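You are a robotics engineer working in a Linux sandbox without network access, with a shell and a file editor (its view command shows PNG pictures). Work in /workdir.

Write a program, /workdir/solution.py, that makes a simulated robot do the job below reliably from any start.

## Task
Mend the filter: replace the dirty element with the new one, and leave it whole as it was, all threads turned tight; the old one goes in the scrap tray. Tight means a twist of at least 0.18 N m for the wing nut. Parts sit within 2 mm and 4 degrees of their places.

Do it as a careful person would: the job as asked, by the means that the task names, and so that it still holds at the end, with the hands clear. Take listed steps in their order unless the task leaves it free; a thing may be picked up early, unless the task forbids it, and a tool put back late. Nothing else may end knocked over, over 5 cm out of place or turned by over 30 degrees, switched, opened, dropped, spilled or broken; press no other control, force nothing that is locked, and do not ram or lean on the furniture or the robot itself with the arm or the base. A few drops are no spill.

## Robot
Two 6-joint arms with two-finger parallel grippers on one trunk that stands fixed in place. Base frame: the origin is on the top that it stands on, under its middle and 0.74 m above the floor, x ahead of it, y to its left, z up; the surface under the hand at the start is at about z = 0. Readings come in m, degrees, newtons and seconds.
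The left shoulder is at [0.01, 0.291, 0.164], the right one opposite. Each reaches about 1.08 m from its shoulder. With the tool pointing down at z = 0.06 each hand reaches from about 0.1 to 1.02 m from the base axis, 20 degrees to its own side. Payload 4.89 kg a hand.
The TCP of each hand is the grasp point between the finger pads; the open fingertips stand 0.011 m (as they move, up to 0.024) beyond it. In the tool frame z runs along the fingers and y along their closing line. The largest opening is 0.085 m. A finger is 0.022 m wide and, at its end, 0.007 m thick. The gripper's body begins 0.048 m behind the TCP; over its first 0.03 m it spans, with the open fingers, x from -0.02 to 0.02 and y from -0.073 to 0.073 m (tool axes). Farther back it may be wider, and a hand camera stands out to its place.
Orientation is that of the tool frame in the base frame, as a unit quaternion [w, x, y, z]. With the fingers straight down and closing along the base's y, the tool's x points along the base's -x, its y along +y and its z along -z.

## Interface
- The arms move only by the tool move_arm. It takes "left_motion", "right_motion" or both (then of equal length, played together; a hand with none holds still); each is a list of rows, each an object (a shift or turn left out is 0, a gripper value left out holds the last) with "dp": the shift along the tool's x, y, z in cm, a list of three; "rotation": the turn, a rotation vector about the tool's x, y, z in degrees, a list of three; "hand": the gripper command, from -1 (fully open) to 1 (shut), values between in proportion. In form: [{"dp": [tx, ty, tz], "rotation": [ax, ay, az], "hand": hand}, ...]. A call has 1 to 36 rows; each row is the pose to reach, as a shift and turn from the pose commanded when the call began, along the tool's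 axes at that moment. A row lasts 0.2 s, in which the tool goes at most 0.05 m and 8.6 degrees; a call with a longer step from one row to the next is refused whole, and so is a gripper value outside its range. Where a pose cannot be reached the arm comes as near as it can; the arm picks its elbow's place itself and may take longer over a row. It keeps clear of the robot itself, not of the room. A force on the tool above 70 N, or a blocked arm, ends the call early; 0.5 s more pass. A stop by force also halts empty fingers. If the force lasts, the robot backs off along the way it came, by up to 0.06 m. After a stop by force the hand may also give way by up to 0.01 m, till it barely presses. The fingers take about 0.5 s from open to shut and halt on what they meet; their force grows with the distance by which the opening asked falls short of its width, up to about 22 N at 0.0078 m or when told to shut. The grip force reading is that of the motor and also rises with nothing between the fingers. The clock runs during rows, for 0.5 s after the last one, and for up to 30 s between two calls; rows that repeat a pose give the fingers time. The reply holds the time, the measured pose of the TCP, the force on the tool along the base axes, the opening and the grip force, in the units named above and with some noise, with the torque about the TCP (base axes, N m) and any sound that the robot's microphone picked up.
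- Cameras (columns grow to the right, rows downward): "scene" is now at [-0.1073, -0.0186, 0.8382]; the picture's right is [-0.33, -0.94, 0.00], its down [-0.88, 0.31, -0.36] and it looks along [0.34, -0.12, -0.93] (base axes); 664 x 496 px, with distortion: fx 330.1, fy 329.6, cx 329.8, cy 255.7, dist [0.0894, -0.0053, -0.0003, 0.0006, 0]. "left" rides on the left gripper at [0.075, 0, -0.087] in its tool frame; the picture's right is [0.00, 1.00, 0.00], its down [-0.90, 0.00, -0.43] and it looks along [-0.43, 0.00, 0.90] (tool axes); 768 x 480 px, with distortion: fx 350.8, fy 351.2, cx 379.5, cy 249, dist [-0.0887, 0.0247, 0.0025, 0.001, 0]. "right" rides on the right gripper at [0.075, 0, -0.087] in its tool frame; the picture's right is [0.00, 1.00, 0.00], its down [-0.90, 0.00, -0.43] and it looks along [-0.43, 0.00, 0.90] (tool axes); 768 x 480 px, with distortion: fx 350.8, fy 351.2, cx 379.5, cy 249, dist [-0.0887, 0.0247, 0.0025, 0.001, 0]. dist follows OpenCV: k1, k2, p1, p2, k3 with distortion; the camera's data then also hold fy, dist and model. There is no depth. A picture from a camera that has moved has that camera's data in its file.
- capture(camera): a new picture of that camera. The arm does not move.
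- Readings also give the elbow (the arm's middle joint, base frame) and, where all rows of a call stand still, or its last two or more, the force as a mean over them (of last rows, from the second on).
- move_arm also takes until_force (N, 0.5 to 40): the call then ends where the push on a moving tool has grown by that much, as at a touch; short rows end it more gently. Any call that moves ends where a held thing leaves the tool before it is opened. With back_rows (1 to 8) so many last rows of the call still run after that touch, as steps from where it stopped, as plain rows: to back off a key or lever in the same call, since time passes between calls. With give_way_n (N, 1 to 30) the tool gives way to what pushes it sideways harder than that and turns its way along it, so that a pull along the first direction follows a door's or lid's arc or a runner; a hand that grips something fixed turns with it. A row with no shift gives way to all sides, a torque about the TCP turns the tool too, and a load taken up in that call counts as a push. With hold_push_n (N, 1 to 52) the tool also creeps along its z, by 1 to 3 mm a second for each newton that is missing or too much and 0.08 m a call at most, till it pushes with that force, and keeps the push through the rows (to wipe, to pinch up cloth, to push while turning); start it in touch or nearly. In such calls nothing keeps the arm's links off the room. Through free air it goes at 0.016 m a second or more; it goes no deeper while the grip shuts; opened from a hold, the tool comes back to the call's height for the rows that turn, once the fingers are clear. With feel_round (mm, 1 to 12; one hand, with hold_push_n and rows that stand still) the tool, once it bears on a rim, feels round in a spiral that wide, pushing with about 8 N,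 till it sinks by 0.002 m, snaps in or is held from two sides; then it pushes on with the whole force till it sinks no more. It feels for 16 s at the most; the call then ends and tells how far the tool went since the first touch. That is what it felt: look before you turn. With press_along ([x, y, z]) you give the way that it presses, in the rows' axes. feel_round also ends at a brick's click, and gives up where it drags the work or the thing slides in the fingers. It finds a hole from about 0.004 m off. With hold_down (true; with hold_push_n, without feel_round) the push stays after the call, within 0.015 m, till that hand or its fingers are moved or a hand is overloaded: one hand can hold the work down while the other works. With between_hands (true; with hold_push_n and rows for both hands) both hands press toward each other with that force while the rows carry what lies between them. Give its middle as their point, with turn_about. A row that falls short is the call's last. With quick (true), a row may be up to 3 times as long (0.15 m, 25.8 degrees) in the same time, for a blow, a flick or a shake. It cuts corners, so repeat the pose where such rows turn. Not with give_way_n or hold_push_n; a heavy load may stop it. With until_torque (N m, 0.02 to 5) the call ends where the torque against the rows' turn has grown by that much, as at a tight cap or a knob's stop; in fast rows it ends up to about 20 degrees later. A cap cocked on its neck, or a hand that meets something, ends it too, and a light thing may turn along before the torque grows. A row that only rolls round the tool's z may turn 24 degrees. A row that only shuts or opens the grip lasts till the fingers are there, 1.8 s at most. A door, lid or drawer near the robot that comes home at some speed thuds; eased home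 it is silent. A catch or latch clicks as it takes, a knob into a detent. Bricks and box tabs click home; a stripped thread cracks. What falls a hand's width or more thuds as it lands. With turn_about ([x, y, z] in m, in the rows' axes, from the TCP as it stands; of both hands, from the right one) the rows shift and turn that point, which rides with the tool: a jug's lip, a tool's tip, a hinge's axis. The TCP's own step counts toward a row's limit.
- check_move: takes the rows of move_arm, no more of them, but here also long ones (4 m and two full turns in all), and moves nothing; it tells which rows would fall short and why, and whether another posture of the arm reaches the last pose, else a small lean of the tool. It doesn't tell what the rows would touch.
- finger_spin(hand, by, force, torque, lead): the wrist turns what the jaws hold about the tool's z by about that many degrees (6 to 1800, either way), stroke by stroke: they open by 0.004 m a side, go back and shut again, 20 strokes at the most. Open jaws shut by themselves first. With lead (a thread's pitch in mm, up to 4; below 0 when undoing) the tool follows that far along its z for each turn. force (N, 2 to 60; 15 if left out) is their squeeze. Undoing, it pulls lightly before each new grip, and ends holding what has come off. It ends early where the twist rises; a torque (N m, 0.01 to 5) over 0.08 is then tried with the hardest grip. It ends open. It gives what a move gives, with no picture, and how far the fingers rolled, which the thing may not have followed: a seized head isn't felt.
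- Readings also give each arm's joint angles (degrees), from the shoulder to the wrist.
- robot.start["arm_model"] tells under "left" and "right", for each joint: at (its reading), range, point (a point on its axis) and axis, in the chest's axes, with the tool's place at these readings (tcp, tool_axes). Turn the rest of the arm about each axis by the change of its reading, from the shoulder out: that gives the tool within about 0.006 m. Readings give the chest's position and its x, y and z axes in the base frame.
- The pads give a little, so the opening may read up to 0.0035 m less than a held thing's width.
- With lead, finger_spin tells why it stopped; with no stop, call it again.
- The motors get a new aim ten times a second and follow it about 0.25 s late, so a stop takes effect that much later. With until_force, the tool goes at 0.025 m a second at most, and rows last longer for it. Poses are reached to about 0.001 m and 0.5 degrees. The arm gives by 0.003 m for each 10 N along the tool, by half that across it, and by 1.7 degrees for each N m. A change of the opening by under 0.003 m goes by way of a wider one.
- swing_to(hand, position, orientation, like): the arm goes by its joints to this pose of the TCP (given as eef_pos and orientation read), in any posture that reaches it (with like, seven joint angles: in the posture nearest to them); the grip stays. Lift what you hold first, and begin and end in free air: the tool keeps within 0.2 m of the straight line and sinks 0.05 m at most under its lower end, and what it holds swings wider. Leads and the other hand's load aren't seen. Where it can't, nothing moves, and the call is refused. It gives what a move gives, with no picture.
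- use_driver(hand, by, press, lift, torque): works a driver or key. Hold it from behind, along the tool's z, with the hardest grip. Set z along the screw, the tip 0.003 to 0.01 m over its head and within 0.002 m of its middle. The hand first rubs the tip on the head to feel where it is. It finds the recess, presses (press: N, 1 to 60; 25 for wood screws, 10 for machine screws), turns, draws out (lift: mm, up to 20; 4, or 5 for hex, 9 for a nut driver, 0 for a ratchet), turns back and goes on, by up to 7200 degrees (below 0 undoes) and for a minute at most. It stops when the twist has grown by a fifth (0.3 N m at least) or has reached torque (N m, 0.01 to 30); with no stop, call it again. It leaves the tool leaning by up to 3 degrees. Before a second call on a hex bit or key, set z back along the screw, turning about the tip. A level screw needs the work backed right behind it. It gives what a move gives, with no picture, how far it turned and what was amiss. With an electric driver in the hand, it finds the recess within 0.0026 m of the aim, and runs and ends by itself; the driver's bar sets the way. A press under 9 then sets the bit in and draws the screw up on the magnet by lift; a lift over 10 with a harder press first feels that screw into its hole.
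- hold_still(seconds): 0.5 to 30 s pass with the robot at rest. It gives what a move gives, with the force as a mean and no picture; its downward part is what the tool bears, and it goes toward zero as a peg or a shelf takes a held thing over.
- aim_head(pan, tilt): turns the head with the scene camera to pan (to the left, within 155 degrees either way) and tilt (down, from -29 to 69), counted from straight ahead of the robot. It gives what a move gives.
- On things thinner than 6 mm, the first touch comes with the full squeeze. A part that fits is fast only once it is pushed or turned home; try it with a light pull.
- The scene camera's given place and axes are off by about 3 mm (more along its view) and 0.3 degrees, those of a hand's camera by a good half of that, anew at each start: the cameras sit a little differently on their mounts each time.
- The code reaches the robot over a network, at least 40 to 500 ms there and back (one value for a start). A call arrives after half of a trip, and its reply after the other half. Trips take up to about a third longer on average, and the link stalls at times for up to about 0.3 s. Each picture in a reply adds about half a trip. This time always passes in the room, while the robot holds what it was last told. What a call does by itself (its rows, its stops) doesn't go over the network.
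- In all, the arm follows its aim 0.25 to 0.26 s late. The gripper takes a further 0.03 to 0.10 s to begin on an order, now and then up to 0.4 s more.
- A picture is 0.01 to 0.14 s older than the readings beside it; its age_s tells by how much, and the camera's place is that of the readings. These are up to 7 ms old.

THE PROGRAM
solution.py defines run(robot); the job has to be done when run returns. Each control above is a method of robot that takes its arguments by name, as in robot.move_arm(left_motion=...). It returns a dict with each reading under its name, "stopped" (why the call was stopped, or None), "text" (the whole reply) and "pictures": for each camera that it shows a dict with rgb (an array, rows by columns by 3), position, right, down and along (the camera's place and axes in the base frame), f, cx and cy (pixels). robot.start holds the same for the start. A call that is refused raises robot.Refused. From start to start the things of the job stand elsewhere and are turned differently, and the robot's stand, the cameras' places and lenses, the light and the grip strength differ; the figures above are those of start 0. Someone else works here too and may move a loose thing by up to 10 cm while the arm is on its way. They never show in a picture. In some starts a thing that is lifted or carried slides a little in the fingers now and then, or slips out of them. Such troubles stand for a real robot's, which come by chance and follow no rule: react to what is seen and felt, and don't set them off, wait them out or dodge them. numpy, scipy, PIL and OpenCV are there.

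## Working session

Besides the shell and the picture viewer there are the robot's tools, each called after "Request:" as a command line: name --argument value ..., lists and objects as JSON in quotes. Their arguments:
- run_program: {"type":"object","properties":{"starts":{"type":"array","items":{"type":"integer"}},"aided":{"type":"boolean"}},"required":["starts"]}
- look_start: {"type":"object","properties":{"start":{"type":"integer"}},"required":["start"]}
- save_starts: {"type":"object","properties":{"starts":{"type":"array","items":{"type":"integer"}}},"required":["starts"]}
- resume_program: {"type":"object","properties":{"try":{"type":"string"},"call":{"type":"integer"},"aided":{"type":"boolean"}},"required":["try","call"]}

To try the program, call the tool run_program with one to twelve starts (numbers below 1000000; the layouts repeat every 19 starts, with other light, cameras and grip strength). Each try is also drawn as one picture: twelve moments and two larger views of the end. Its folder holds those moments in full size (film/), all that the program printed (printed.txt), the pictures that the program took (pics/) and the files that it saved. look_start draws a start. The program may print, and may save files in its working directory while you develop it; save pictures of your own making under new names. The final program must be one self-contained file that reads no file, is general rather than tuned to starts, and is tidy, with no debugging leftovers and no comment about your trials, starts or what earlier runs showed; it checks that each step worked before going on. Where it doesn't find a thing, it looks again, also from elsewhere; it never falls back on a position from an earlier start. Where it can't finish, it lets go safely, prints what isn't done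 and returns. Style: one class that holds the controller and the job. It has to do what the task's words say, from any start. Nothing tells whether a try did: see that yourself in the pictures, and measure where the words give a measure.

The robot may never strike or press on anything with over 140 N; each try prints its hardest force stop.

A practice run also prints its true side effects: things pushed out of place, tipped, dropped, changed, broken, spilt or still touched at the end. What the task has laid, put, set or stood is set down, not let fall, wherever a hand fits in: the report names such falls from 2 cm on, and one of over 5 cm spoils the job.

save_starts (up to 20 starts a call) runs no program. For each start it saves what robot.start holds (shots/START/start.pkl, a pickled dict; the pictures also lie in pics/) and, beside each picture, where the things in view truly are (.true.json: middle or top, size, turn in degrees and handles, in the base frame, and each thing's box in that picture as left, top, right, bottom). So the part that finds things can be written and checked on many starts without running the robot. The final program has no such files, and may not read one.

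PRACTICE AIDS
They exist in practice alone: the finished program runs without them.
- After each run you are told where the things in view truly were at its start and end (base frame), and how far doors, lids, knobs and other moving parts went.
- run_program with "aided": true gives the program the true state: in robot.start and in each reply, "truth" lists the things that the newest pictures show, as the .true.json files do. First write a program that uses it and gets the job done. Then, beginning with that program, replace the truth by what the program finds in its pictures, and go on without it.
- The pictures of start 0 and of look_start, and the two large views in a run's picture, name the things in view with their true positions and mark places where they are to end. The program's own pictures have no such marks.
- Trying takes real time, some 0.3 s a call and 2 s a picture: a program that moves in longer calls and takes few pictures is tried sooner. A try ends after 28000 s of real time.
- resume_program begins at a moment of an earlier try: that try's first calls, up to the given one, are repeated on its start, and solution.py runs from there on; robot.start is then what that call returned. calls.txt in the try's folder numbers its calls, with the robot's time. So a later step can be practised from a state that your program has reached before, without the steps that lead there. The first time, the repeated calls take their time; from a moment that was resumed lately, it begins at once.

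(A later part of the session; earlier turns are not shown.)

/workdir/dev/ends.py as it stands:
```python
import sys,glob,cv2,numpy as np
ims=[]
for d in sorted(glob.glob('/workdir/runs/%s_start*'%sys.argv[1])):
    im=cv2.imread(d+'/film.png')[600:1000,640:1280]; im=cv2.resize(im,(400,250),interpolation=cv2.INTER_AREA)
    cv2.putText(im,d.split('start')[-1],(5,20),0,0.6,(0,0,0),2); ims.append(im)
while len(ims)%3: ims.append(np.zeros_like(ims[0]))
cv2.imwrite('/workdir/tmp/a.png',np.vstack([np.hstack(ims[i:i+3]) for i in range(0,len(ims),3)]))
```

Request:
run_program --starts '[70006,81001,81002,81003,81004,81005,81006,81007,81008,81009,81010,81011]'

```text
start 70006: the program ran to its end; ended at 700 s after 380 calls; force stops 0; side effects: none; picture: runs/050_start70006/film.png
truly, at the start (base frame, m): new element middle [0.113, 0.194, 0.023], turned -175.0 degrees; filter bowl middle [0.235, 0.1, 0.06], turned -90.0 degrees; wing nut middle [0.235, 0.1, 0.101], turned -90.0 degrees; scrap tray top [0.203, -0.04, 0.004], turned -100.0 degrees; leaflet middle [0.411, 0.227, 0.133], turned -83.0 degrees; scrap tray middle [0.203, -0.04, 0.013], turned -100.0 degrees
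truly, at the end (base frame, m): filter bowl middle [0.236, 0.1, 0.06], turned -91.0 degrees; wing nut middle [0.235, 0.1, 0.101], turned 86.0 degrees; dirty element middle [0.202, -0.041, 0.027], turned 150.0 degrees; scrap tray top [0.203, -0.04, 0.004], turned -100.0 degrees; leaflet middle [0.411, 0.227, 0.133], turned -83.0 degrees; scrap tray middle [0.203, -0.04, 0.013], turned -100.0 degrees
The filter is mended.

start 81001: the program ran to its end; ended at 567 s after 383 calls; force stops 0; side effects: none; picture: runs/050_start81001/film.png
truly, at the start (base frame, m): new element middle [0.091, 0.14, 0.023], turned 59.0 degrees; filter bowl middle [0.185, 0.1, 0.06], turned -90.0 degrees; wing nut middle [0.185, 0.1, 0.101], turned -90.0 degrees; scrap tray top [0.326, -0.099, 0.004], turned -80.0 degrees; scrap tray middle [0.326, -0.099, 0.013], turned -80.0 degrees; leaflet middle [0.414, 0.223, 0.133], turned -103.0 degrees
truly, at the end (base frame, m): filter bowl middle [0.185, 0.099, 0.06], turned -90.0 degrees; wing nut middle [0.185, 0.1, 0.101], turned -90.0 degrees; dirty element middle [0.325, -0.099, 0.027], turned 150.0 degrees; scrap tray top [0.326, -0.099, 0.004], turned -80.0 degrees; leaflet middle [0.414, 0.223, 0.133], turned -103.0 degrees; scrap tray middle [0.326, -0.099, 0.013], turned -80.0 degrees
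The filter is mended.

start 81002: the program ran to its end; ended at 582 s after 380 calls; force stops 0; side effects: none; picture: runs/050_start81002/film.png
truly, at the start (base frame, m): new element middle [0.324, 0.066, 0.023], turned 80.0 degrees; filter bowl middle [0.185, 0.1, 0.06], turned -90.0 degrees; wing nut middle [0.185, 0.1, 0.101], turned -90.0 degrees; scrap tray top [0.176, -0.089, 0.004], turned -95.0 degrees; leaflet middle [0.518, 0.017, 0.133], turned -78.0 degrees; scrap tray middle [0.176, -0.089, 0.013], turned -95.0 degrees
truly, at the end (base frame, m): new element middle [0.185, 0.1, 0.059], turned 81.0 degrees; filter bowl middle [0.184, 0.101, 0.06], turned -91.0 degrees; wing nut middle [0.185, 0.1, 0.101], turned 84.0 degrees; dirty element middle [0.172, -0.088, 0.027], turned 135.0 degrees; scrap tray top [0.176, -0.089, 0.004], turned -95.0 degrees; scrap tray middle [0.176, -0.089, 0.013], turned -95.0 degrees; leaflet middle [0.518, 0.017, 0.133], turned -78.0 degrees
The filter is mended.

start 81003: the program ran to its end; ended at 619 s after 378 calls; force stops 0; side effects: none; picture: runs/050_start81003/film.png
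truly, at the start (base frame, m): new element middle [0.202, 0.126, 0.023], turned 100.0 degrees; filter bowl middle [0.185, 0.0, 0.06], turned -90.0 degrees; wing nut middle [0.185, 0.0, 0.101], turned -90.0 degrees; scrap tray top [0.237, -0.127, 0.004], turned -64.0 degrees; leaflet middle [0.481, 0.027, 0.133], turned -76.0 degrees
truly, at the end (base frame, m): filter bowl middle [0.186, 0.0, 0.06], turned -93.0 degrees; wing nut middle [0.185, 0.0, 0.101], turned -96.0 degrees; dirty element middle [0.232, -0.127, 0.027], turned 135.0 degrees; scrap tray top [0.237, -0.127, 0.004], turned -64.0 degrees; scrap tray middle [0.237, -0.127, 0.013], turned -64.0 degrees; leaflet middle [0.481, 0.027, 0.133], turned -76.0 degrees
The filter is mended.

start 81004: the program ran to its end; ended at 517 s after 349 calls; force stops 0; side effects: none; picture: runs/050_start81004/film.png
truly, at the start (base frame, m): new element middle [0.163, 0.23, 0.023], turned -46.0 degrees; filter bowl middle [0.235, 0.05, 0.06], turned -90.0 degrees; wing nut middle [0.235, 0.05, 0.101], turned -90.0 degrees; scrap tray top [0.206, -0.136, 0.004], turned -121.0 degrees; leaflet middle [0.5, 0.004, 0.133], turned -75.0 degrees; scrap tray middle [0.206, -0.136, 0.013], turned -121.0 degrees
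truly, at the end (base frame, m): filter bowl middle [0.236, 0.05, 0.06], turned -85.0 degrees; wing nut middle [0.235, 0.05, 0.101], turned 83.0 degrees; dirty element middle [0.198, -0.136, 0.027], turned 120.0 degrees; scrap tray top [0.206, -0.136, 0.004], turned -121.0 degrees; scrap tray middle [0.206, -0.136, 0.013], turned -121.0 degrees; leaflet middle [0.5, 0.004, 0.133], turned -75.0 degrees
The filter is mended.

start 81005: the program ran to its end; ended at 561 s after 352 calls; force stops 0; side effects: none; picture: runs/050_start81005/film.png
truly, at the start (base frame, m): new element middle [0.208, 0.178, 0.023], turned 62.0 degrees; filter bowl middle [0.185, 0.0, 0.06], turned -90.0 degrees; wing nut middle [0.185, 0.0, 0.101], turned -90.0 degrees; scrap tray top [0.139, -0.153, 0.004], turned -101.0 degrees; leaflet middle [0.42, -0.086, 0.133], turned -83.0 degrees
truly, at the end (base frame, m): filter bowl middle [0.186, 0.0, 0.06], turned -91.0 degrees; wing nut middle [0.185, 0.0, 0.101], turned -94.0 degrees; dirty element middle [0.135, -0.155, 0.027], turned -180.0 degrees; scrap tray top [0.139, -0.153, 0.004], turned -101.0 degrees; scrap tray middle [0.139, -0.153, 0.013], turned -101.0 degrees; leaflet middle [0.42, -0.086, 0.133], turned -83.0 degrees
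The filter is mended.

start 81006: the program ran to its end; ended at 565 s after 372 calls; force stops 0; side effects: none; picture: runs/050_start81006/film.png
truly, at the start (base frame, m): new element middle [0.339, 0.033, 0.023], turned 4.0 degrees; filter bowl middle [0.235, 0.0, 0.06], turned -90.0 degrees; wing nut middle [0.235, 0.0, 0.101], turned -90.0 degrees; scrap tray top [0.276, -0.129, 0.004], turned -78.0 degrees; leaflet middle [0.546, 0.029, 0.133], turned -76.0 degrees
truly, at the end (base frame, m): filter bowl middle [0.235, 0.001, 0.06], turned -90.0 degrees; wing nut middle [0.235, 0.0, 0.101], turned -111.0 degrees; dirty element middle [0.272, -0.128, 0.027], turned 165.0 degrees; scrap tray top [0.276, -0.129, 0.004], turned -78.0 degrees; scrap tray middle [0.276, -0.129, 0.013], turned -78.0 degrees; leaflet middle [0.546, 0.029, 0.133], turned -76.0 degrees
The filter is mended.

start 81007: the program ran to its end; ended at 622 s after 382 calls; force stops 0; side effects: none; picture: runs/050_start81007/film.png
truly, at the start (base frame, m): new element middle [0.113, 0.194, 0.023], turned -175.0 degrees; filter bowl middle [0.235, 0.1, 0.06], turned -90.0 degrees; wing nut middle [0.235, 0.1, 0.101], turned -90.0 degrees; scrap tray top [0.203, -0.04, 0.004], turned -100.0 degrees; leaflet middle [0.411, 0.227, 0.133], turned -83.0 degrees
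truly, at the end (base frame, m): filter bowl middle [0.235, 0.1, 0.06], turned -90.0 degrees; wing nut middle [0.235, 0.1, 0.101], turned -95.0 degrees; dirty element middle [0.2, -0.042, 0.027], turned 150.0 degrees; scrap tray top [0.203, -0.04, 0.004], turned -100.0 degrees; leaflet middle [0.411, 0.227, 0.133], turned -83.0 degrees; scrap tray middle [0.203, -0.04, 0.013], turned -100.0 degrees
The filter is mended.

start 81008: the program ran to its end; ended at 555 s after 402 calls; force stops 0; side effects: none; picture: runs/050_start81008/film.png
truly, at the start (base frame, m): new element middle [0.268, 0.182, 0.023], turned -146.0 degrees; filter bowl middle [0.235, 0.05, 0.06], turned -90.0 degrees; wing nut middle [0.235, 0.05, 0.101], turned -90.0 degrees; scrap tray top [0.218, -0.092, 0.004], turned -70.0 degrees; leaflet middle [0.533, 0.157, 0.133], turned -91.0 degrees
truly, at the end (base frame, m): new element middle [0.235, 0.05, 0.059], turned -130.0 degrees; filter bowl middle [0.235, 0.049, 0.06], turned -89.0 degrees; wing nut middle [0.235, 0.05, 0.101], turned -116.0 degrees; dirty element middle [0.214, -0.09, 0.027], turned 135.0 degrees; scrap tray top [0.218, -0.092, 0.004], turned -70.0 degrees; scrap tray middle [0.218, -0.092, 0.013], turned -70.0 degrees; leaflet middle [0.533, 0.157, 0.133], turned -91.0 degrees
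The filter is mended.

start 81009: the program ran to its end; ended at 586 s after 383 calls; force stops 0; side effects: none; picture: runs/050_start81009/film.png
truly, at the start (base frame, m): new element middle [0.098, 0.125, 0.023], turned 69.0 degrees; filter bowl middle [0.135, 0.0, 0.06], turned -90.0 degrees; wing nut middle [0.135, 0.0, 0.101], turned -90.0 degrees; scrap tray top [0.099, -0.152, 0.004], turned -113.0 degrees; leaflet middle [0.423, -0.112, 0.133], turned -75.0 degrees
truly, at the end (base frame, m): filter bowl middle [0.135, 0.0, 0.06], turned -93.0 degrees; wing nut middle [0.135, 0.0, 0.101], turned -93.0 degrees; dirty element middle [0.092, -0.155, 0.027], turned -95.0 degrees; scrap tray top [0.099, -0.152, 0.004], turned -113.0 degrees; scrap tray middle [0.099, -0.152, 0.013], turned -113.0 degrees; leaflet middle [0.423, -0.112, 0.133], turned -75.0 degrees
The filter is mended.

start 81010: the program ran to its end; ended at 539 s after 352 calls; force stops 0; side effects: none; picture: runs/050_start81010/film.png
truly, at the start (base frame, m): new element middle [0.217, 0.258, 0.023], turned 115.0 degrees; filter bowl middle [0.185, 0.1, 0.06], turned -90.0 degrees; wing nut middle [0.185, 0.1, 0.101], turned -90.0 degrees; scrap tray top [0.159, -0.117, 0.004], turned -120.0 degrees; leaflet middle [0.483, 0.116, 0.133], turned -110.0 degrees
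truly, at the end (base frame, m): filter bowl middle [0.185, 0.1, 0.06], turned -95.0 degrees; wing nut middle [0.185, 0.1, 0.101], turned -104.0 degrees; dirty element middle [0.154, -0.117, 0.027], turned 133.0 degrees; scrap tray top [0.159, -0.117, 0.004], turned -120.0 degrees; scrap tray middle [0.159, -0.117, 0.013], turned -120.0 degrees; leaflet middle [0.483, 0.116, 0.133], turned -110.0 degrees
The filter is mended.

start 81011: the program ran to its end; ended at 619 s after 378 calls; force stops 0; side effects: none; picture: runs/050_start81011/film.png
truly, at the start (base frame, m): new element middle [0.277, 0.167, 0.023], turned -150.0 degrees; filter bowl middle [0.185, 0.0, 0.06], turned -90.0 degrees; wing nut middle [0.185, 0.0, 0.101], turned -90.0 degrees; scrap tray top [0.217, -0.158, 0.004], turned -77.0 degrees; leaflet middle [0.474, -0.085, 0.133], turned -80.0 degrees
truly, at the end (base frame, m): filter bowl middle [0.185, 0.0, 0.06], turned -86.0 degrees; wing nut middle [0.185, 0.0, 0.101], turned -93.0 degrees; dirty element middle [0.215, -0.16, 0.027], turned 120.0 degrees; scrap tray top [0.217, -0.158, 0.004], turned -77.0 degrees; scrap tray middle [0.217, -0.158, 0.013], turned -77.0 degrees; leaflet middle [0.474, -0.085, 0.133], turned -80.0 degrees
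The filter is mended.
```

Request:
run_program --starts '[412012,412013,412014,412015,412016,412017,412018,412019,412020,412021,412022,412023]'

```text
start 412012: the program ran to its end; ended at 543 s after 372 calls; force stops 0; side effects: none; picture: runs/051_start412012/film.png
truly, at the start (base frame, m): new element middle [0.104, 0.133, 0.023], turned -69.0 degrees; filter bowl middle [0.235, 0.05, 0.06], turned -90.0 degrees; wing nut middle [0.235, 0.05, 0.101], turned -90.0 degrees; scrap tray top [0.317, -0.126, 0.004], turned -66.0 degrees; leaflet middle [0.561, 0.061, 0.133], turned -89.0 degrees; scrap tray middle [0.317, -0.126, 0.013], turned -66.0 degrees
truly, at the end (base frame, m): filter bowl middle [0.236, 0.05, 0.06], turned -91.0 degrees; wing nut middle [0.235, 0.05, 0.101], turned -110.0 degrees; dirty element middle [0.314, -0.123, 0.027], turned 135.0 degrees; scrap tray top [0.317, -0.126, 0.004], turned -66.0 degrees; scrap tray middle [0.317, -0.126, 0.013], turned -66.0 degrees; leaflet middle [0.561, 0.061, 0.133], turned -89.0 degrees
The filter is mended.

start 412013: the program ran to its end; ended at 700 s after 391 calls; force stops 0; side effects: none; picture: runs/051_start412013/film.png
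truly, at the start (base frame, m): new element middle [0.202, 0.169, 0.023], turned 21.0 degrees; filter bowl middle [0.235, 0.05, 0.06], turned -90.0 degrees; wing nut middle [0.235, 0.05, 0.101], turned -90.0 degrees; scrap tray top [0.308, -0.146, 0.004], turned -95.0 degrees; leaflet middle [0.525, -0.09, 0.133], turned -102.0 degrees; scrap tray middle [0.308, -0.146, 0.013], turned -95.0 degrees
truly, at the end (base frame, m): filter bowl middle [0.236, 0.05, 0.06], turned -90.0 degrees; wing nut middle [0.235, 0.05, 0.101], turned -89.0 degrees; dirty element middle [0.302, -0.147, 0.027], turned 135.0 degrees; scrap tray top [0.308, -0.146, 0.004], turned -95.0 degrees; scrap tray middle [0.308, -0.146, 0.013], turned -95.0 degrees; leaflet middle [0.525, -0.09, 0.133], turned -102.0 degrees
The filter is mended.

start 412014: the program ran to its end; ended at 572 s after 378 calls; force stops 0; side effects: none; picture: runs/051_start412014/film.png
truly, at the start (base frame, m): new element middle [0.16, 0.172, 0.023], turned 46.0 degrees; filter bowl middle [0.185, 0.05, 0.06], turned -90.0 degrees; wing nut middle [0.185, 0.05, 0.101], turned -90.0 degrees; scrap tray top [0.202, -0.123, 0.004], turned -109.0 degrees; leaflet middle [0.452, 0.096, 0.133], turned -80.0 degrees
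truly, at the end (base frame, m): filter bowl middle [0.184, 0.05, 0.06], turned -90.0 degrees; wing nut middle [0.185, 0.05, 0.101], turned 71.0 degrees; dirty element middle [0.199, -0.124, 0.027], turned 150.0 degrees; scrap tray top [0.202, -0.123, 0.004], turned -109.0 degrees; scrap tray middle [0.202, -0.123, 0.013], turned -109.0 degrees; leaflet middle [0.452, 0.096, 0.133], turned -80.0 degrees
The filter is mended.

start 412015: the program ran to its end; ended at 575 s after 338 calls; force stops 0; side effects: none; picture: runs/051_start412015/film.png
truly, at the start (base frame, m): new element middle [0.136, 0.101, 0.023], turned 9.0 degrees; filter bowl middle [0.185, 0.0, 0.06], turned -90.0 degrees; wing nut middle [0.185, 0.0, 0.101], turned -90.0 degrees; scrap tray top [0.11, -0.164, 0.004], turned -56.0 degrees; leaflet middle [0.42, 0.047, 0.133], turned -107.0 degrees
truly, at the end (base frame, m): filter bowl middle [0.185, 0.0, 0.06], turned -89.0 degrees; wing nut middle [0.185, 0.0, 0.101], turned -110.0 degrees; dirty element middle [0.105, -0.164, 0.027], turned 135.0 degrees; scrap tray top [0.11, -0.164, 0.004], turned -56.0 degrees; leaflet middle [0.42, 0.047, 0.133], turned -107.0 degrees; scrap tray middle [0.11, -0.164, 0.013], turned -56.0 degrees
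The filter is mended.

start 412016: the program ran to its end; ended at 540 s after 345 calls; force stops 0; side effects: none; picture: runs/051_start412016/film.png
truly, at the start (base frame, m): new element middle [0.31, 0.202, 0.023], turned 136.0 degrees; filter bowl middle [0.185, 0.1, 0.06], turned -90.0 degrees; wing nut middle [0.185, 0.1, 0.101], turned -90.0 degrees; scrap tray top [0.186, -0.133, 0.004], turned -53.0 degrees; leaflet middle [0.491, 0.103, 0.133], turned -87.0 degrees; scrap tray middle [0.186, -0.133, 0.013], turned -53.0 degrees
truly, at the end (base frame, m): filter bowl middle [0.184, 0.101, 0.06], turned -91.0 degrees; wing nut middle [0.185, 0.1, 0.101], turned -91.0 degrees; dirty element middle [0.179, -0.131, 0.027], turned 150.0 degrees; scrap tray top [0.186, -0.133, 0.004], turned -53.0 degrees; scrap tray middle [0.186, -0.133, 0.013], turned -53.0 degrees; leaflet middle [0.491, 0.103, 0.133], turned -87.0 degrees
The filter is mended.

start 412017: the program ran to its end; ended at 580 s after 360 calls; force stops 0; side effects: none; picture: runs/051_start412017/film.png
truly, at the start (base frame, m): new element middle [0.159, 0.215, 0.023], turned 64.0 degrees; filter bowl middle [0.235, 0.05, 0.06], turned -90.0 degrees; wing nut middle [0.235, 0.05, 0.101], turned -90.0 degrees; scrap tray top [0.202, -0.136, 0.004], turned -83.0 degrees; leaflet middle [0.516, -0.054, 0.133], turned -97.0 degrees; scrap tray middle [0.202, -0.136, 0.013], turned -83.0 degrees
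truly, at the end (base frame, m): filter bowl middle [0.236, 0.05, 0.06], turned -93.0 degrees; wing nut middle [0.235, 0.05, 0.101], turned -101.0 degrees; dirty element middle [0.197, -0.136, 0.027], turned -90.0 degrees; scrap tray top [0.202, -0.136, 0.004], turned -83.0 degrees; scrap tray middle [0.202, -0.136, 0.013], turned -83.0 degrees; leaflet middle [0.516, -0.054, 0.133], turned -97.0 degrees
The filter is mended.

start 412018: the program ran to its end; ended at 541 s after 379 calls; force stops 0; side effects: none; picture: runs/051_start412018/film.png
truly, at the start (base frame, m): new element middle [0.217, 0.259, 0.023], turned 114.0 degrees; filter bowl middle [0.235, 0.1, 0.06], turned -90.0 degrees; wing nut middle [0.235, 0.1, 0.101], turned -90.0 degrees; scrap tray top [0.224, -0.038, 0.004], turned -74.0 degrees; leaflet middle [0.525, 0.072, 0.133], turned -86.0 degrees; scrap tray middle [0.224, -0.038, 0.013], turned -74.0 degrees
truly, at the end (base frame, m): filter bowl middle [0.235, 0.099, 0.06], turned -91.0 degrees; wing nut middle [0.235, 0.1, 0.101], turned 90.0 degrees; dirty element middle [0.222, -0.035, 0.027], turned 150.0 degrees; scrap tray top [0.224, -0.038, 0.004], turned -74.0 degrees; scrap tray middle [0.224, -0.038, 0.013], turned -74.0 degrees; leaflet middle [0.525, 0.072, 0.133], turned -86.0 degrees
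The filter is mended.

start 412019: the program ran to its end; ended at 683 s after 384 calls; force stops 0; side effects: none; picture: runs/051_start412019/film.png
truly, at the start (base frame, m): new element middle [0.091, 0.14, 0.023], turned 59.0 degrees; filter bowl middle [0.185, 0.1, 0.06], turned -90.0 degrees; wing nut middle [0.185, 0.1, 0.101], turned -90.0 degrees; scrap tray top [0.326, -0.099, 0.004], turned -80.0 degrees; leaflet middle [0.414, 0.223, 0.133], turned -103.0 degrees; scrap tray middle [0.326, -0.099, 0.013], turned -80.0 degrees
truly, at the end (base frame, m): filter bowl middle [0.185, 0.1, 0.06], turned -89.0 degrees; wing nut middle [0.185, 0.1, 0.101], turned -94.0 degrees; dirty element middle [0.319, -0.099, 0.027], turned 120.0 degrees; scrap tray top [0.326, -0.099, 0.004], turned -80.0 degrees; leaflet middle [0.414, 0.223, 0.133], turned -103.0 degrees; scrap tray middle [0.326, -0.099, 0.013], turned -80.0 degrees
The filter is mended.

start 412020: the program ran to its end; ended at 600 s after 333 calls; force stops 0; side effects: none; picture: runs/051_start412020/film.png
truly, at the start (base frame, m): new element middle [0.324, 0.066, 0.023], turned 81.0 degrees; filter bowl middle [0.185, 0.1, 0.06], turned -90.0 degrees; wing nut middle [0.185, 0.1, 0.101], turned -90.0 degrees; scrap tray top [0.176, -0.089, 0.004], turned -95.0 degrees; leaflet middle [0.518, 0.017, 0.133], turned -78.0 degrees; scrap tray middle [0.176, -0.089, 0.013], turned -95.0 degrees
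truly, at the end (base frame, m): filter bowl middle [0.185, 0.101, 0.06], turned -93.0 degrees; wing nut middle [0.185, 0.1, 0.101], turned 98.0 degrees; dirty element middle [0.175, -0.089, 0.027], turned 135.0 degrees; scrap tray top [0.176, -0.089, 0.004], turned -95.0 degrees; scrap tray middle [0.176, -0.089, 0.013], turned -95.0 degrees; leaflet middle [0.518, 0.017, 0.133], turned -78.0 degrees
The filter is mended.

start 412021: the program ran to its end; ended at 514 s after 352 calls; force stops 0; side effects: none; picture: runs/051_start412021/film.png
truly, at the start (base frame, m): new element middle [0.202, 0.126, 0.023], turned 100.0 degrees; filter bowl middle [0.185, 0.0, 0.06], turned -90.0 degrees; wing nut middle [0.185, 0.0, 0.101], turned -90.0 degrees; scrap tray top [0.237, -0.127, 0.004], turned -64.0 degrees; leaflet middle [0.481, 0.027, 0.133], turned -76.0 degrees
truly, at the end (base frame, m): filter bowl middle [0.185, -0.001, 0.06], turned -93.0 degrees; wing nut middle [0.185, 0.0, 0.101], turned -93.0 degrees; dirty element middle [0.232, -0.128, 0.027], turned 135.0 degrees; scrap tray top [0.237, -0.127, 0.004], turned -64.0 degrees; scrap tray middle [0.237, -0.127, 0.013], turned -64.0 degrees; leaflet middle [0.481, 0.027, 0.133], turned -76.0 degrees
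The filter is mended.

start 412022: the program ran to its end; ended at 466 s after 319 calls; force stops 0; side effects: none; picture: runs/051_start412022/film.png
truly, at the start (base frame, m): new element middle [0.163, 0.23, 0.023], turned -46.0 degrees; filter bowl middle [0.235, 0.05, 0.06], turned -90.0 degrees; wing nut middle [0.235, 0.05, 0.101], turned -90.0 degrees; scrap tray top [0.206, -0.136, 0.004], turned -121.0 degrees; leaflet middle [0.5, 0.004, 0.133], turned -75.0 degrees
truly, at the end (base frame, m): filter bowl middle [0.235, 0.051, 0.06], turned -91.0 degrees; wing nut middle [0.235, 0.05, 0.101], turned 84.0 degrees; dirty element middle [0.202, -0.134, 0.027], turned 135.0 degrees; scrap tray top [0.206, -0.136, 0.004], turned -121.0 degrees; scrap tray middle [0.206, -0.136, 0.013], turned -121.0 degrees; leaflet middle [0.5, 0.004, 0.133], turned -75.0 degrees
The filter is mended.

start 412023: the program ran to its end; ended at 572 s after 355 calls; force stops 0; side effects: none; picture: runs/051_start412023/film.png
truly, at the start (base frame, m): new element middle [0.208, 0.178, 0.023], turned 62.0 degrees; filter bowl middle [0.185, 0.0, 0.06], turned -90.0 degrees; wing nut middle [0.185, 0.0, 0.101], turned -90.0 degrees; scrap tray top [0.139, -0.153, 0.004], turned -101.0 degrees; leaflet middle [0.42, -0.086, 0.133], turned -83.0 degrees
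truly, at the end (base frame, m): filter bowl middle [0.186, 0.0, 0.06], turned -90.0 degrees; wing nut middle [0.185, 0.0, 0.101], turned -112.0 degrees; dirty element middle [0.134, -0.156, 0.027], turned 178.0 degrees; scrap tray top [0.139, -0.153, 0.004], turned -101.0 degrees; scrap tray middle [0.139, -0.153, 0.013], turned -101.0 degrees; leaflet middle [0.42, -0.086, 0.133], turned -83.0 degrees
The filter is mended.
```

Request:
run_program --starts '[903117,903118,903119,903120,903121,903122,903123,903124,903125,903126,903127,903128]'

```text
start 903117: the program ran to its end; ended at 652 s after 399 calls; force stops 0; side effects: none; picture: runs/052_start903117/film.png
truly, at the start (base frame, m): new element middle [0.339, 0.033, 0.023], turned 4.0 degrees; filter bowl middle [0.235, 0.0, 0.06], turned -90.0 degrees; wing nut middle [0.235, 0.0, 0.101], turned -90.0 degrees; scrap tray top [0.276, -0.129, 0.004], turned -78.0 degrees; leaflet middle [0.546, 0.029, 0.133], turned -76.0 degrees; scrap tray middle [0.276, -0.129, 0.013], turned -78.0 degrees
truly, at the end (base frame, m): new element middle [0.235, 0.0, 0.059], turned 8.0 degrees; filter bowl middle [0.236, 0.001, 0.06], turned -90.0 degrees; wing nut middle [0.235, 0.0, 0.101], turned 80.0 degrees; dirty element middle [0.274, -0.127, 0.027], turned 150.0 degrees; scrap tray top [0.276, -0.129, 0.004], turned -78.0 degrees; scrap tray middle [0.276, -0.129, 0.013], turned -78.0 degrees; leaflet middle [0.546, 0.029, 0.133], turned -76.0 degrees
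The filter is mended.

start 903118: the program ran to its end; ended at 530 s after 380 calls; force stops 0; side effects: none; picture: runs/052_start903118/film.png
truly, at the start (base frame, m): new element middle [0.113, 0.194, 0.023], turned -175.0 degrees; filter bowl middle [0.235, 0.1, 0.06], turned -90.0 degrees; wing nut middle [0.235, 0.1, 0.101], turned -90.0 degrees; scrap tray top [0.203, -0.04, 0.004], turned -100.0 degrees; leaflet middle [0.411, 0.227, 0.133], turned -83.0 degrees; scrap tray middle [0.203, -0.04, 0.013], turned -100.0 degrees
truly, at the end (base frame, m): filter bowl middle [0.234, 0.1, 0.06], turned -90.0 degrees; wing nut middle [0.235, 0.1, 0.101], turned 74.0 degrees; dirty element middle [0.202, -0.043, 0.027], turned 149.0 degrees; scrap tray top [0.203, -0.04, 0.004], turned -100.0 degrees; leaflet middle [0.411, 0.227, 0.133], turned -83.0 degrees; scrap tray middle [0.203, -0.04, 0.013], turned -100.0 degrees
The filter is mended.

start 903119: the program ran to its end; ended at 596 s after 373 calls; force stops 0; side effects: none; picture: runs/052_start903119/film.png
truly, at the start (base frame, m): new element middle [0.268, 0.182, 0.023], turned -146.0 degrees; filter bowl middle [0.235, 0.05, 0.06], turned -90.0 degrees; wing nut middle [0.235, 0.05, 0.101], turned -90.0 degrees; scrap tray top [0.218, -0.092, 0.004], turned -70.0 degrees; leaflet middle [0.533, 0.157, 0.133], turned -91.0 degrees; scrap tray middle [0.218, -0.092, 0.013], turned -70.0 degrees
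truly, at the end (base frame, m): filter bowl middle [0.236, 0.05, 0.06], turned -85.0 degrees; wing nut middle [0.235, 0.05, 0.101], turned 70.0 degrees; dirty element middle [0.216, -0.09, 0.027], turned 150.0 degrees; scrap tray top [0.218, -0.092, 0.004], turned -70.0 degrees; scrap tray middle [0.218, -0.092, 0.013], turned -70.0 degrees; leaflet middle [0.533, 0.157, 0.133], turned -91.0 degrees
The filter is mended.

start 903120: the program ran to its end; ended at 546 s after 349 calls; force stops 0; side effects: none; picture: runs/052_start903120/film.png
truly, at the start (base frame, m): new element middle [0.098, 0.125, 0.023], turned 69.0 degrees; filter bowl middle [0.135, 0.0, 0.06], turned -90.0 degrees; wing nut middle [0.135, 0.0, 0.101], turned -90.0 degrees; scrap tray top [0.099, -0.152, 0.004], turned -113.0 degrees; leaflet middle [0.423, -0.112, 0.133], turned -75.0 degrees
truly, at the end (base frame, m): filter bowl middle [0.135, 0.0, 0.06], turned -119.0 degrees; wing nut middle [0.135, 0.0, 0.101], turned 92.0 degrees; dirty element middle [0.095, -0.153, 0.027], turned 121.0 degrees; scrap tray top [0.099, -0.152, 0.004], turned -113.0 degrees; scrap tray middle [0.099, -0.152, 0.013], turned -113.0 degrees; leaflet middle [0.423, -0.112, 0.133], turned -75.0 degrees
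The filter is mended.

start 903121: the program ran to its end; ended at 578 s after 357 calls; force stops 0; side effects: none; picture: runs/052_start903121/film.png
truly, at the start (base frame, m): new element middle [0.217, 0.258, 0.023], turned 115.0 degrees; filter bowl middle [0.185, 0.1, 0.06], turned -90.0 degrees; wing nut middle [0.185, 0.1, 0.101], turned -90.0 degrees; scrap tray top [0.159, -0.117, 0.004], turned -120.0 degrees; leaflet middle [0.483, 0.116, 0.133], turned -110.0 degrees
truly, at the end (base frame, m): filter bowl middle [0.186, 0.1, 0.06], turned -89.0 degrees; wing nut middle [0.185, 0.1, 0.101], turned 94.0 degrees; dirty element middle [0.151, -0.117, 0.027], turned 135.0 degrees; scrap tray top [0.159, -0.117, 0.004], turned -120.0 degrees; scrap tray middle [0.159, -0.117, 0.013], turned -120.0 degrees; leaflet middle [0.483, 0.116, 0.133], turned -110.0 degrees
The filter is mended.

start 903122: the program ran to its end; ended at 584 s after 375 calls; force stops 0; side effects: none; picture: runs/052_start903122/film.png
truly, at the start (base frame, m): new element middle [0.277, 0.167, 0.023], turned -150.0 degrees; filter bowl middle [0.185, 0.0, 0.06], turned -90.0 degrees; wing nut middle [0.185, 0.0, 0.101], turned -90.0 degrees; scrap tray top [0.217, -0.158, 0.004], turned -77.0 degrees; leaflet middle [0.474, -0.085, 0.133], turned -80.0 degrees
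truly, at the end (base frame, m): filter bowl middle [0.186, 0.0, 0.06], turned -90.0 degrees; wing nut middle [0.185, 0.0, 0.101], turned 85.0 degrees; dirty element middle [0.213, -0.155, 0.027], turned 150.0 degrees; scrap tray top [0.217, -0.158, 0.004], turned -77.0 degrees; scrap tray middle [0.217, -0.158, 0.013], turned -77.0 degrees; leaflet middle [0.474, -0.085, 0.133], turned -80.0 degrees
The filter is mended.

start 903123: the program ran to its end; ended at 503 s after 330 calls; force stops 0; side effects: none; picture: runs/052_start903123/film.png
truly, at the start (base frame, m): new element middle [0.343, 0.133, 0.023], turned -96.0 degrees; filter bowl middle [0.235, 0.1, 0.06], turned -90.0 degrees; wing nut middle [0.235, 0.1, 0.101], turned -90.0 degrees; scrap tray top [0.279, -0.033, 0.004], turned -68.0 degrees; leaflet middle [0.565, 0.046, 0.133], turned -85.0 degrees; scrap tray middle [0.279, -0.033, 0.013], turned -68.0 degrees
truly, at the end (base frame, m): new element middle [0.235, 0.1, 0.059], turned -97.0 degrees; filter bowl middle [0.234, 0.1, 0.06], turned -91.0 degrees; wing nut middle [0.235, 0.1, 0.101], turned -95.0 degrees; dirty element middle [0.279, -0.032, 0.027], turned 135.0 degrees; scrap tray top [0.279, -0.033, 0.004], turned -68.0 degrees; scrap tray middle [0.279, -0.033, 0.013], turned -68.0 degrees; leaflet middle [0.565, 0.046, 0.133], turned -85.0 degrees
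The filter is mended.

start 903124: the program ran to its end; ended at 562 s after 372 calls; force stops 0; side effects: none; picture: runs/052_start903124/film.png
truly, at the start (base frame, m): new element middle [0.104, 0.133, 0.023], turned -69.0 degrees; filter bowl middle [0.235, 0.05, 0.06], turned -90.0 degrees; wing nut middle [0.235, 0.05, 0.101], turned -90.0 degrees; scrap tray top [0.317, -0.126, 0.004], turned -66.0 degrees; leaflet middle [0.561, 0.061, 0.133], turned -89.0 degrees; scrap tray middle [0.317, -0.126, 0.013], turned -66.0 degrees
truly, at the end (base frame, m): filter bowl middle [0.236, 0.05, 0.06], turned -87.0 degrees; wing nut middle [0.235, 0.05, 0.101], turned 95.0 degrees; dirty element middle [0.312, -0.122, 0.027], turned 135.0 degrees; scrap tray top [0.317, -0.126, 0.004], turned -66.0 degrees; scrap tray middle [0.317, -0.126, 0.013], turned -66.0 degrees; leaflet middle [0.561, 0.061, 0.133], turned -89.0 degrees
The filter is mended.

start 903125: the program ran to its end; ended at 607 s after 339 calls; force stops 0; side effects: none; picture: runs/052_start903125/film.png
truly, at the start (base frame, m): new element middle [0.202, 0.169, 0.023], turned 21.0 degrees; filter bowl middle [0.235, 0.05, 0.06], turned -90.0 degrees; wing nut middle [0.235, 0.05, 0.101], turned -90.0 degrees; scrap tray top [0.308, -0.146, 0.004], turned -95.0 degrees; leaflet middle [0.525, -0.09, 0.133], turned -102.0 degrees; scrap tray middle [0.308, -0.146, 0.013], turned -95.0 degrees
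truly, at the end (base frame, m): filter bowl middle [0.236, 0.049, 0.06], turned -90.0 degrees; wing nut middle [0.235, 0.05, 0.101], turned 90.0 degrees; dirty element middle [0.304, -0.145, 0.027], turned 135.0 degrees; scrap tray top [0.308, -0.146, 0.004], turned -95.0 degrees; scrap tray middle [0.308, -0.146, 0.013], turned -95.0 degrees; leaflet middle [0.525, -0.09, 0.133], turned -102.0 degrees
The filter is mended.

start 903126: the program ran to its end; ended at 543 s after 331 calls; force stops 0; side effects: none; picture: runs/052_start903126/film.png
truly, at the start (base frame, m): new element middle [0.16, 0.172, 0.023], turned 46.0 degrees; filter bowl middle [0.185, 0.05, 0.06], turned -90.0 degrees; wing nut middle [0.185, 0.05, 0.101], turned -90.0 degrees; scrap tray top [0.202, -0.123, 0.004], turned -109.0 degrees; leaflet middle [0.452, 0.096, 0.133], turned -80.0 degrees
truly, at the end (base frame, m): filter bowl middle [0.184, 0.05, 0.06], turned -91.0 degrees; wing nut middle [0.185, 0.05, 0.101], turned -81.0 degrees; dirty element middle [0.198, -0.124, 0.027], turned 121.0 degrees; scrap tray top [0.202, -0.123, 0.004], turned -109.0 degrees; scrap tray middle [0.202, -0.123, 0.013], turned -109.0 degrees; leaflet middle [0.452, 0.096, 0.133], turned -80.0 degrees
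The filter is mended.

start 903127: the program ran to its end; ended at 680 s after 370 calls; force stops 0; side effects: none; picture: runs/052_start903127/film.png
truly, at the start (base frame, m): new element middle [0.136, 0.101, 0.023], turned 9.0 degrees; filter bowl middle [0.185, 0.0, 0.06], turned -90.0 degrees; wing nut middle [0.185, 0.0, 0.101], turned -90.0 degrees; scrap tray top [0.109, -0.164, 0.004], turned -56.0 degrees; leaflet middle [0.42, 0.047, 0.133], turned -107.0 degrees
truly, at the end (base frame, m): filter bowl middle [0.184, 0.001, 0.06], turned -89.0 degrees; wing nut middle [0.185, 0.0, 0.101], turned -94.0 degrees; dirty element middle [0.105, -0.163, 0.027], turned 135.0 degrees; scrap tray top [0.109, -0.164, 0.004], turned -56.0 degrees; leaflet middle [0.42, 0.047, 0.133], turned -107.0 degrees; scrap tray middle [0.109, -0.164, 0.013], turned -56.0 degrees
The filter is mended.

start 903128: the program ran to its end; ended at 615 s after 336 calls; force stops 0; side effects: none; picture: runs/052_start903128/film.png
truly, at the start (base frame, m): new element middle [0.31, 0.203, 0.023], turned 136.0 degrees; filter bowl middle [0.185, 0.1, 0.06], turned -90.0 degrees; wing nut middle [0.185, 0.1, 0.101], turned -90.0 degrees; scrap tray top [0.186, -0.133, 0.004], turned -53.0 degrees; leaflet middle [0.491, 0.103, 0.133], turned -87.0 degrees
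truly, at the end (base frame, m): filter bowl middle [0.185, 0.1, 0.06], turned -90.0 degrees; wing nut middle [0.185, 0.1, 0.101], turned -102.0 degrees; dirty element middle [0.182, -0.133, 0.027], turned 165.0 degrees; scrap tray top [0.186, -0.133, 0.004], turned -53.0 degrees; scrap tray middle [0.186, -0.133, 0.013], turned -53.0 degrees; leaflet middle [0.491, 0.103, 0.133], turned -87.0 degrees
The filter is mended.
```

```bash
cd /workdir; cmp job.py solution.py && cmp solution.py runs/052_start903128/solution.py && echo same; grep -nE "open\(|truth|import |print\(" solution.py; for d in runs/05[012]_*; do echo -n "${d#*start}:$(grep -c capture $d/calls.txt) "; done; echo; python3 dev/ends.py 052
```

```text
same
7:from contextlib import suppress
8:from operator import itemgetter
9:from types import SimpleNamespace
11:import cv2
12:import numpy as np
13:from scipy.optimize import minimize
14:from scipy.spatial.transform import Rotation
121:            print("The filter is mended.")
123:            print(f"Stopped: {error}. Not done: {', '.join(name for name, _ in steps)}.")
255:            print(f"The hand could not withdraw: {error}.")
70006:26 81001:24 81002:25 81003:27 81004:24 81005:24 81006:27 81007:24 81008:27 81009:25 81010:24 81011:24 412012:24 412013:27 412014:24 412015:24 412016:27 412017:25 412018:24 412019:24 412020:24 412021:24 412022:24 412023:27 903117:27 903118:27 903119:28 903120:24 903121:25 903122:24 903123:24 903124:29 903125:24 903126:24 903127:24 903128:24 
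```

View /workdir/tmp/a.png

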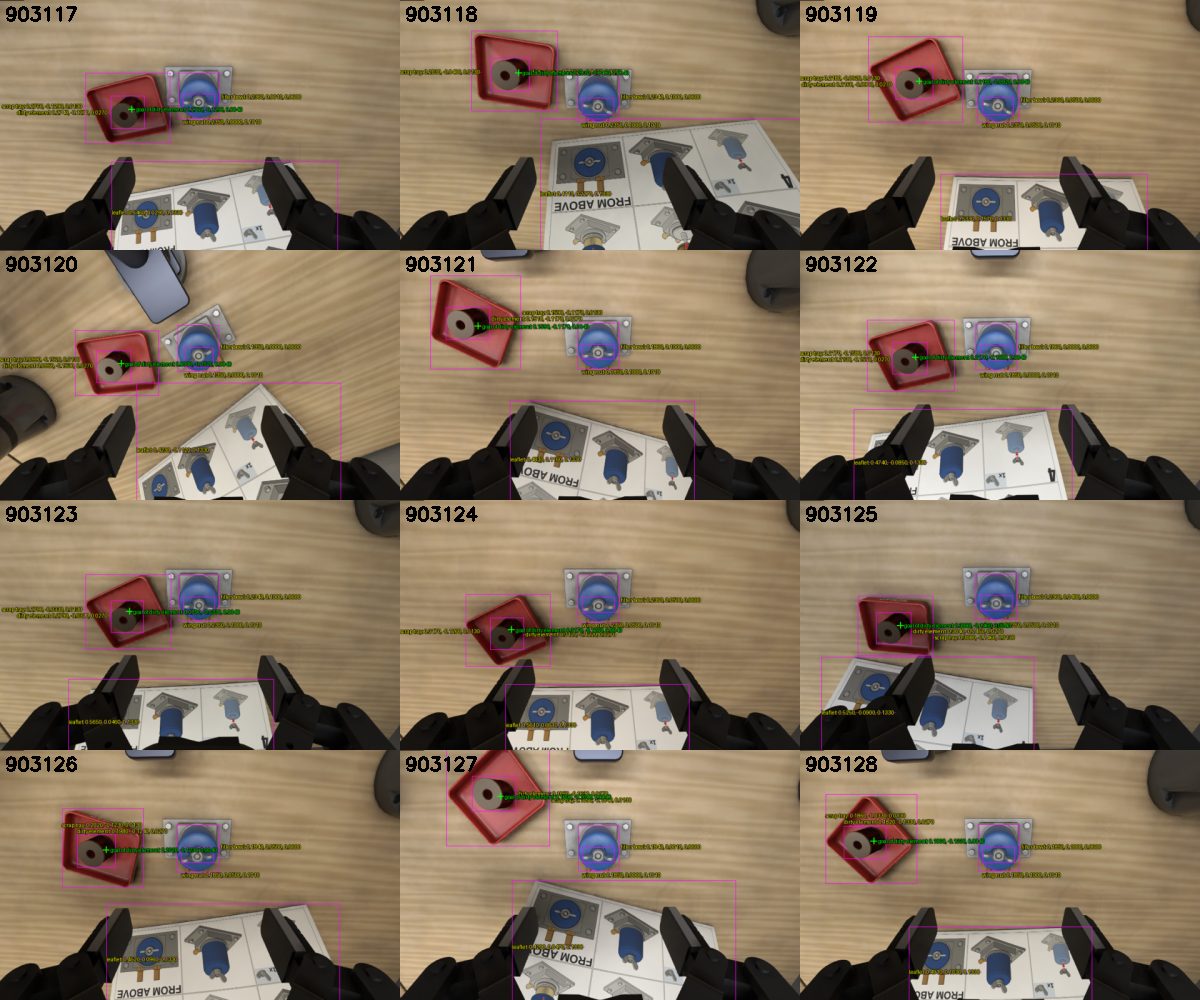

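```bash
cd /workdir && python3 - <<'EOF'
import glob,itertools
n=0
for d in sorted(glob.glob('runs/05[012]_*')):
    c=[l.split() for l in open(d+'/calls.txt')]; lone=[]
    for k,g in itertools.groupby(c,key=lambda r:r[-1]):
        g=list(g)
        if k=='hold_still' and len(g)%5: lone.append(g[0][0])
    caps=[r[0] for r in c if r[-1]=='capture']
    if lone or len(caps)>24: print(d.split('start')[1],len(caps),'grip-force drop at call',lone, 'pics',' '.join(caps[6:14]))
EOF
```

```text
70006 26 grip-force drop at call [] pics 118 132 183 187 195 197 200 204
81002 25 grip-force drop at call [] pics 114 162 165 173 175 178 182 186
81003 27 grip-force drop at call [] pics 146 150 157 159 162 166 170 200
81006 27 grip-force drop at call [] pics 143 147 155 157 160 164 167 182
81008 27 grip-force drop at call [] pics 154 157 164 167 170 174 179 183
81009 25 grip-force drop at call [] pics 129 159 163 170 172 177 181 184
412013 27 grip-force drop at call [] pics 158 161 168 170 174 178 182 201
412016 27 grip-force drop at call [] pics 135 139 147 149 152 156 160 173
412017 25 grip-force drop at call ['119'] pics 123 153 156 163 165 168 172 175
412023 27 grip-force drop at call [] pics 141 145 153 155 159 164 167 185
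903117 27 grip-force drop at call [] pics 158 162 170 173 176 181 186 190
903118 27 grip-force drop at call [] pics 153 157 165 167 170 174 179 183
903119 28 grip-force drop at call [] pics 153 157 165 167 170 174 178 192
903121 25 grip-force drop at call ['105'] pics 109 158 161 168 170 174 178 182
903124 29 grip-force drop at call [] pics 143 146 153 155 159 163 167 178
```

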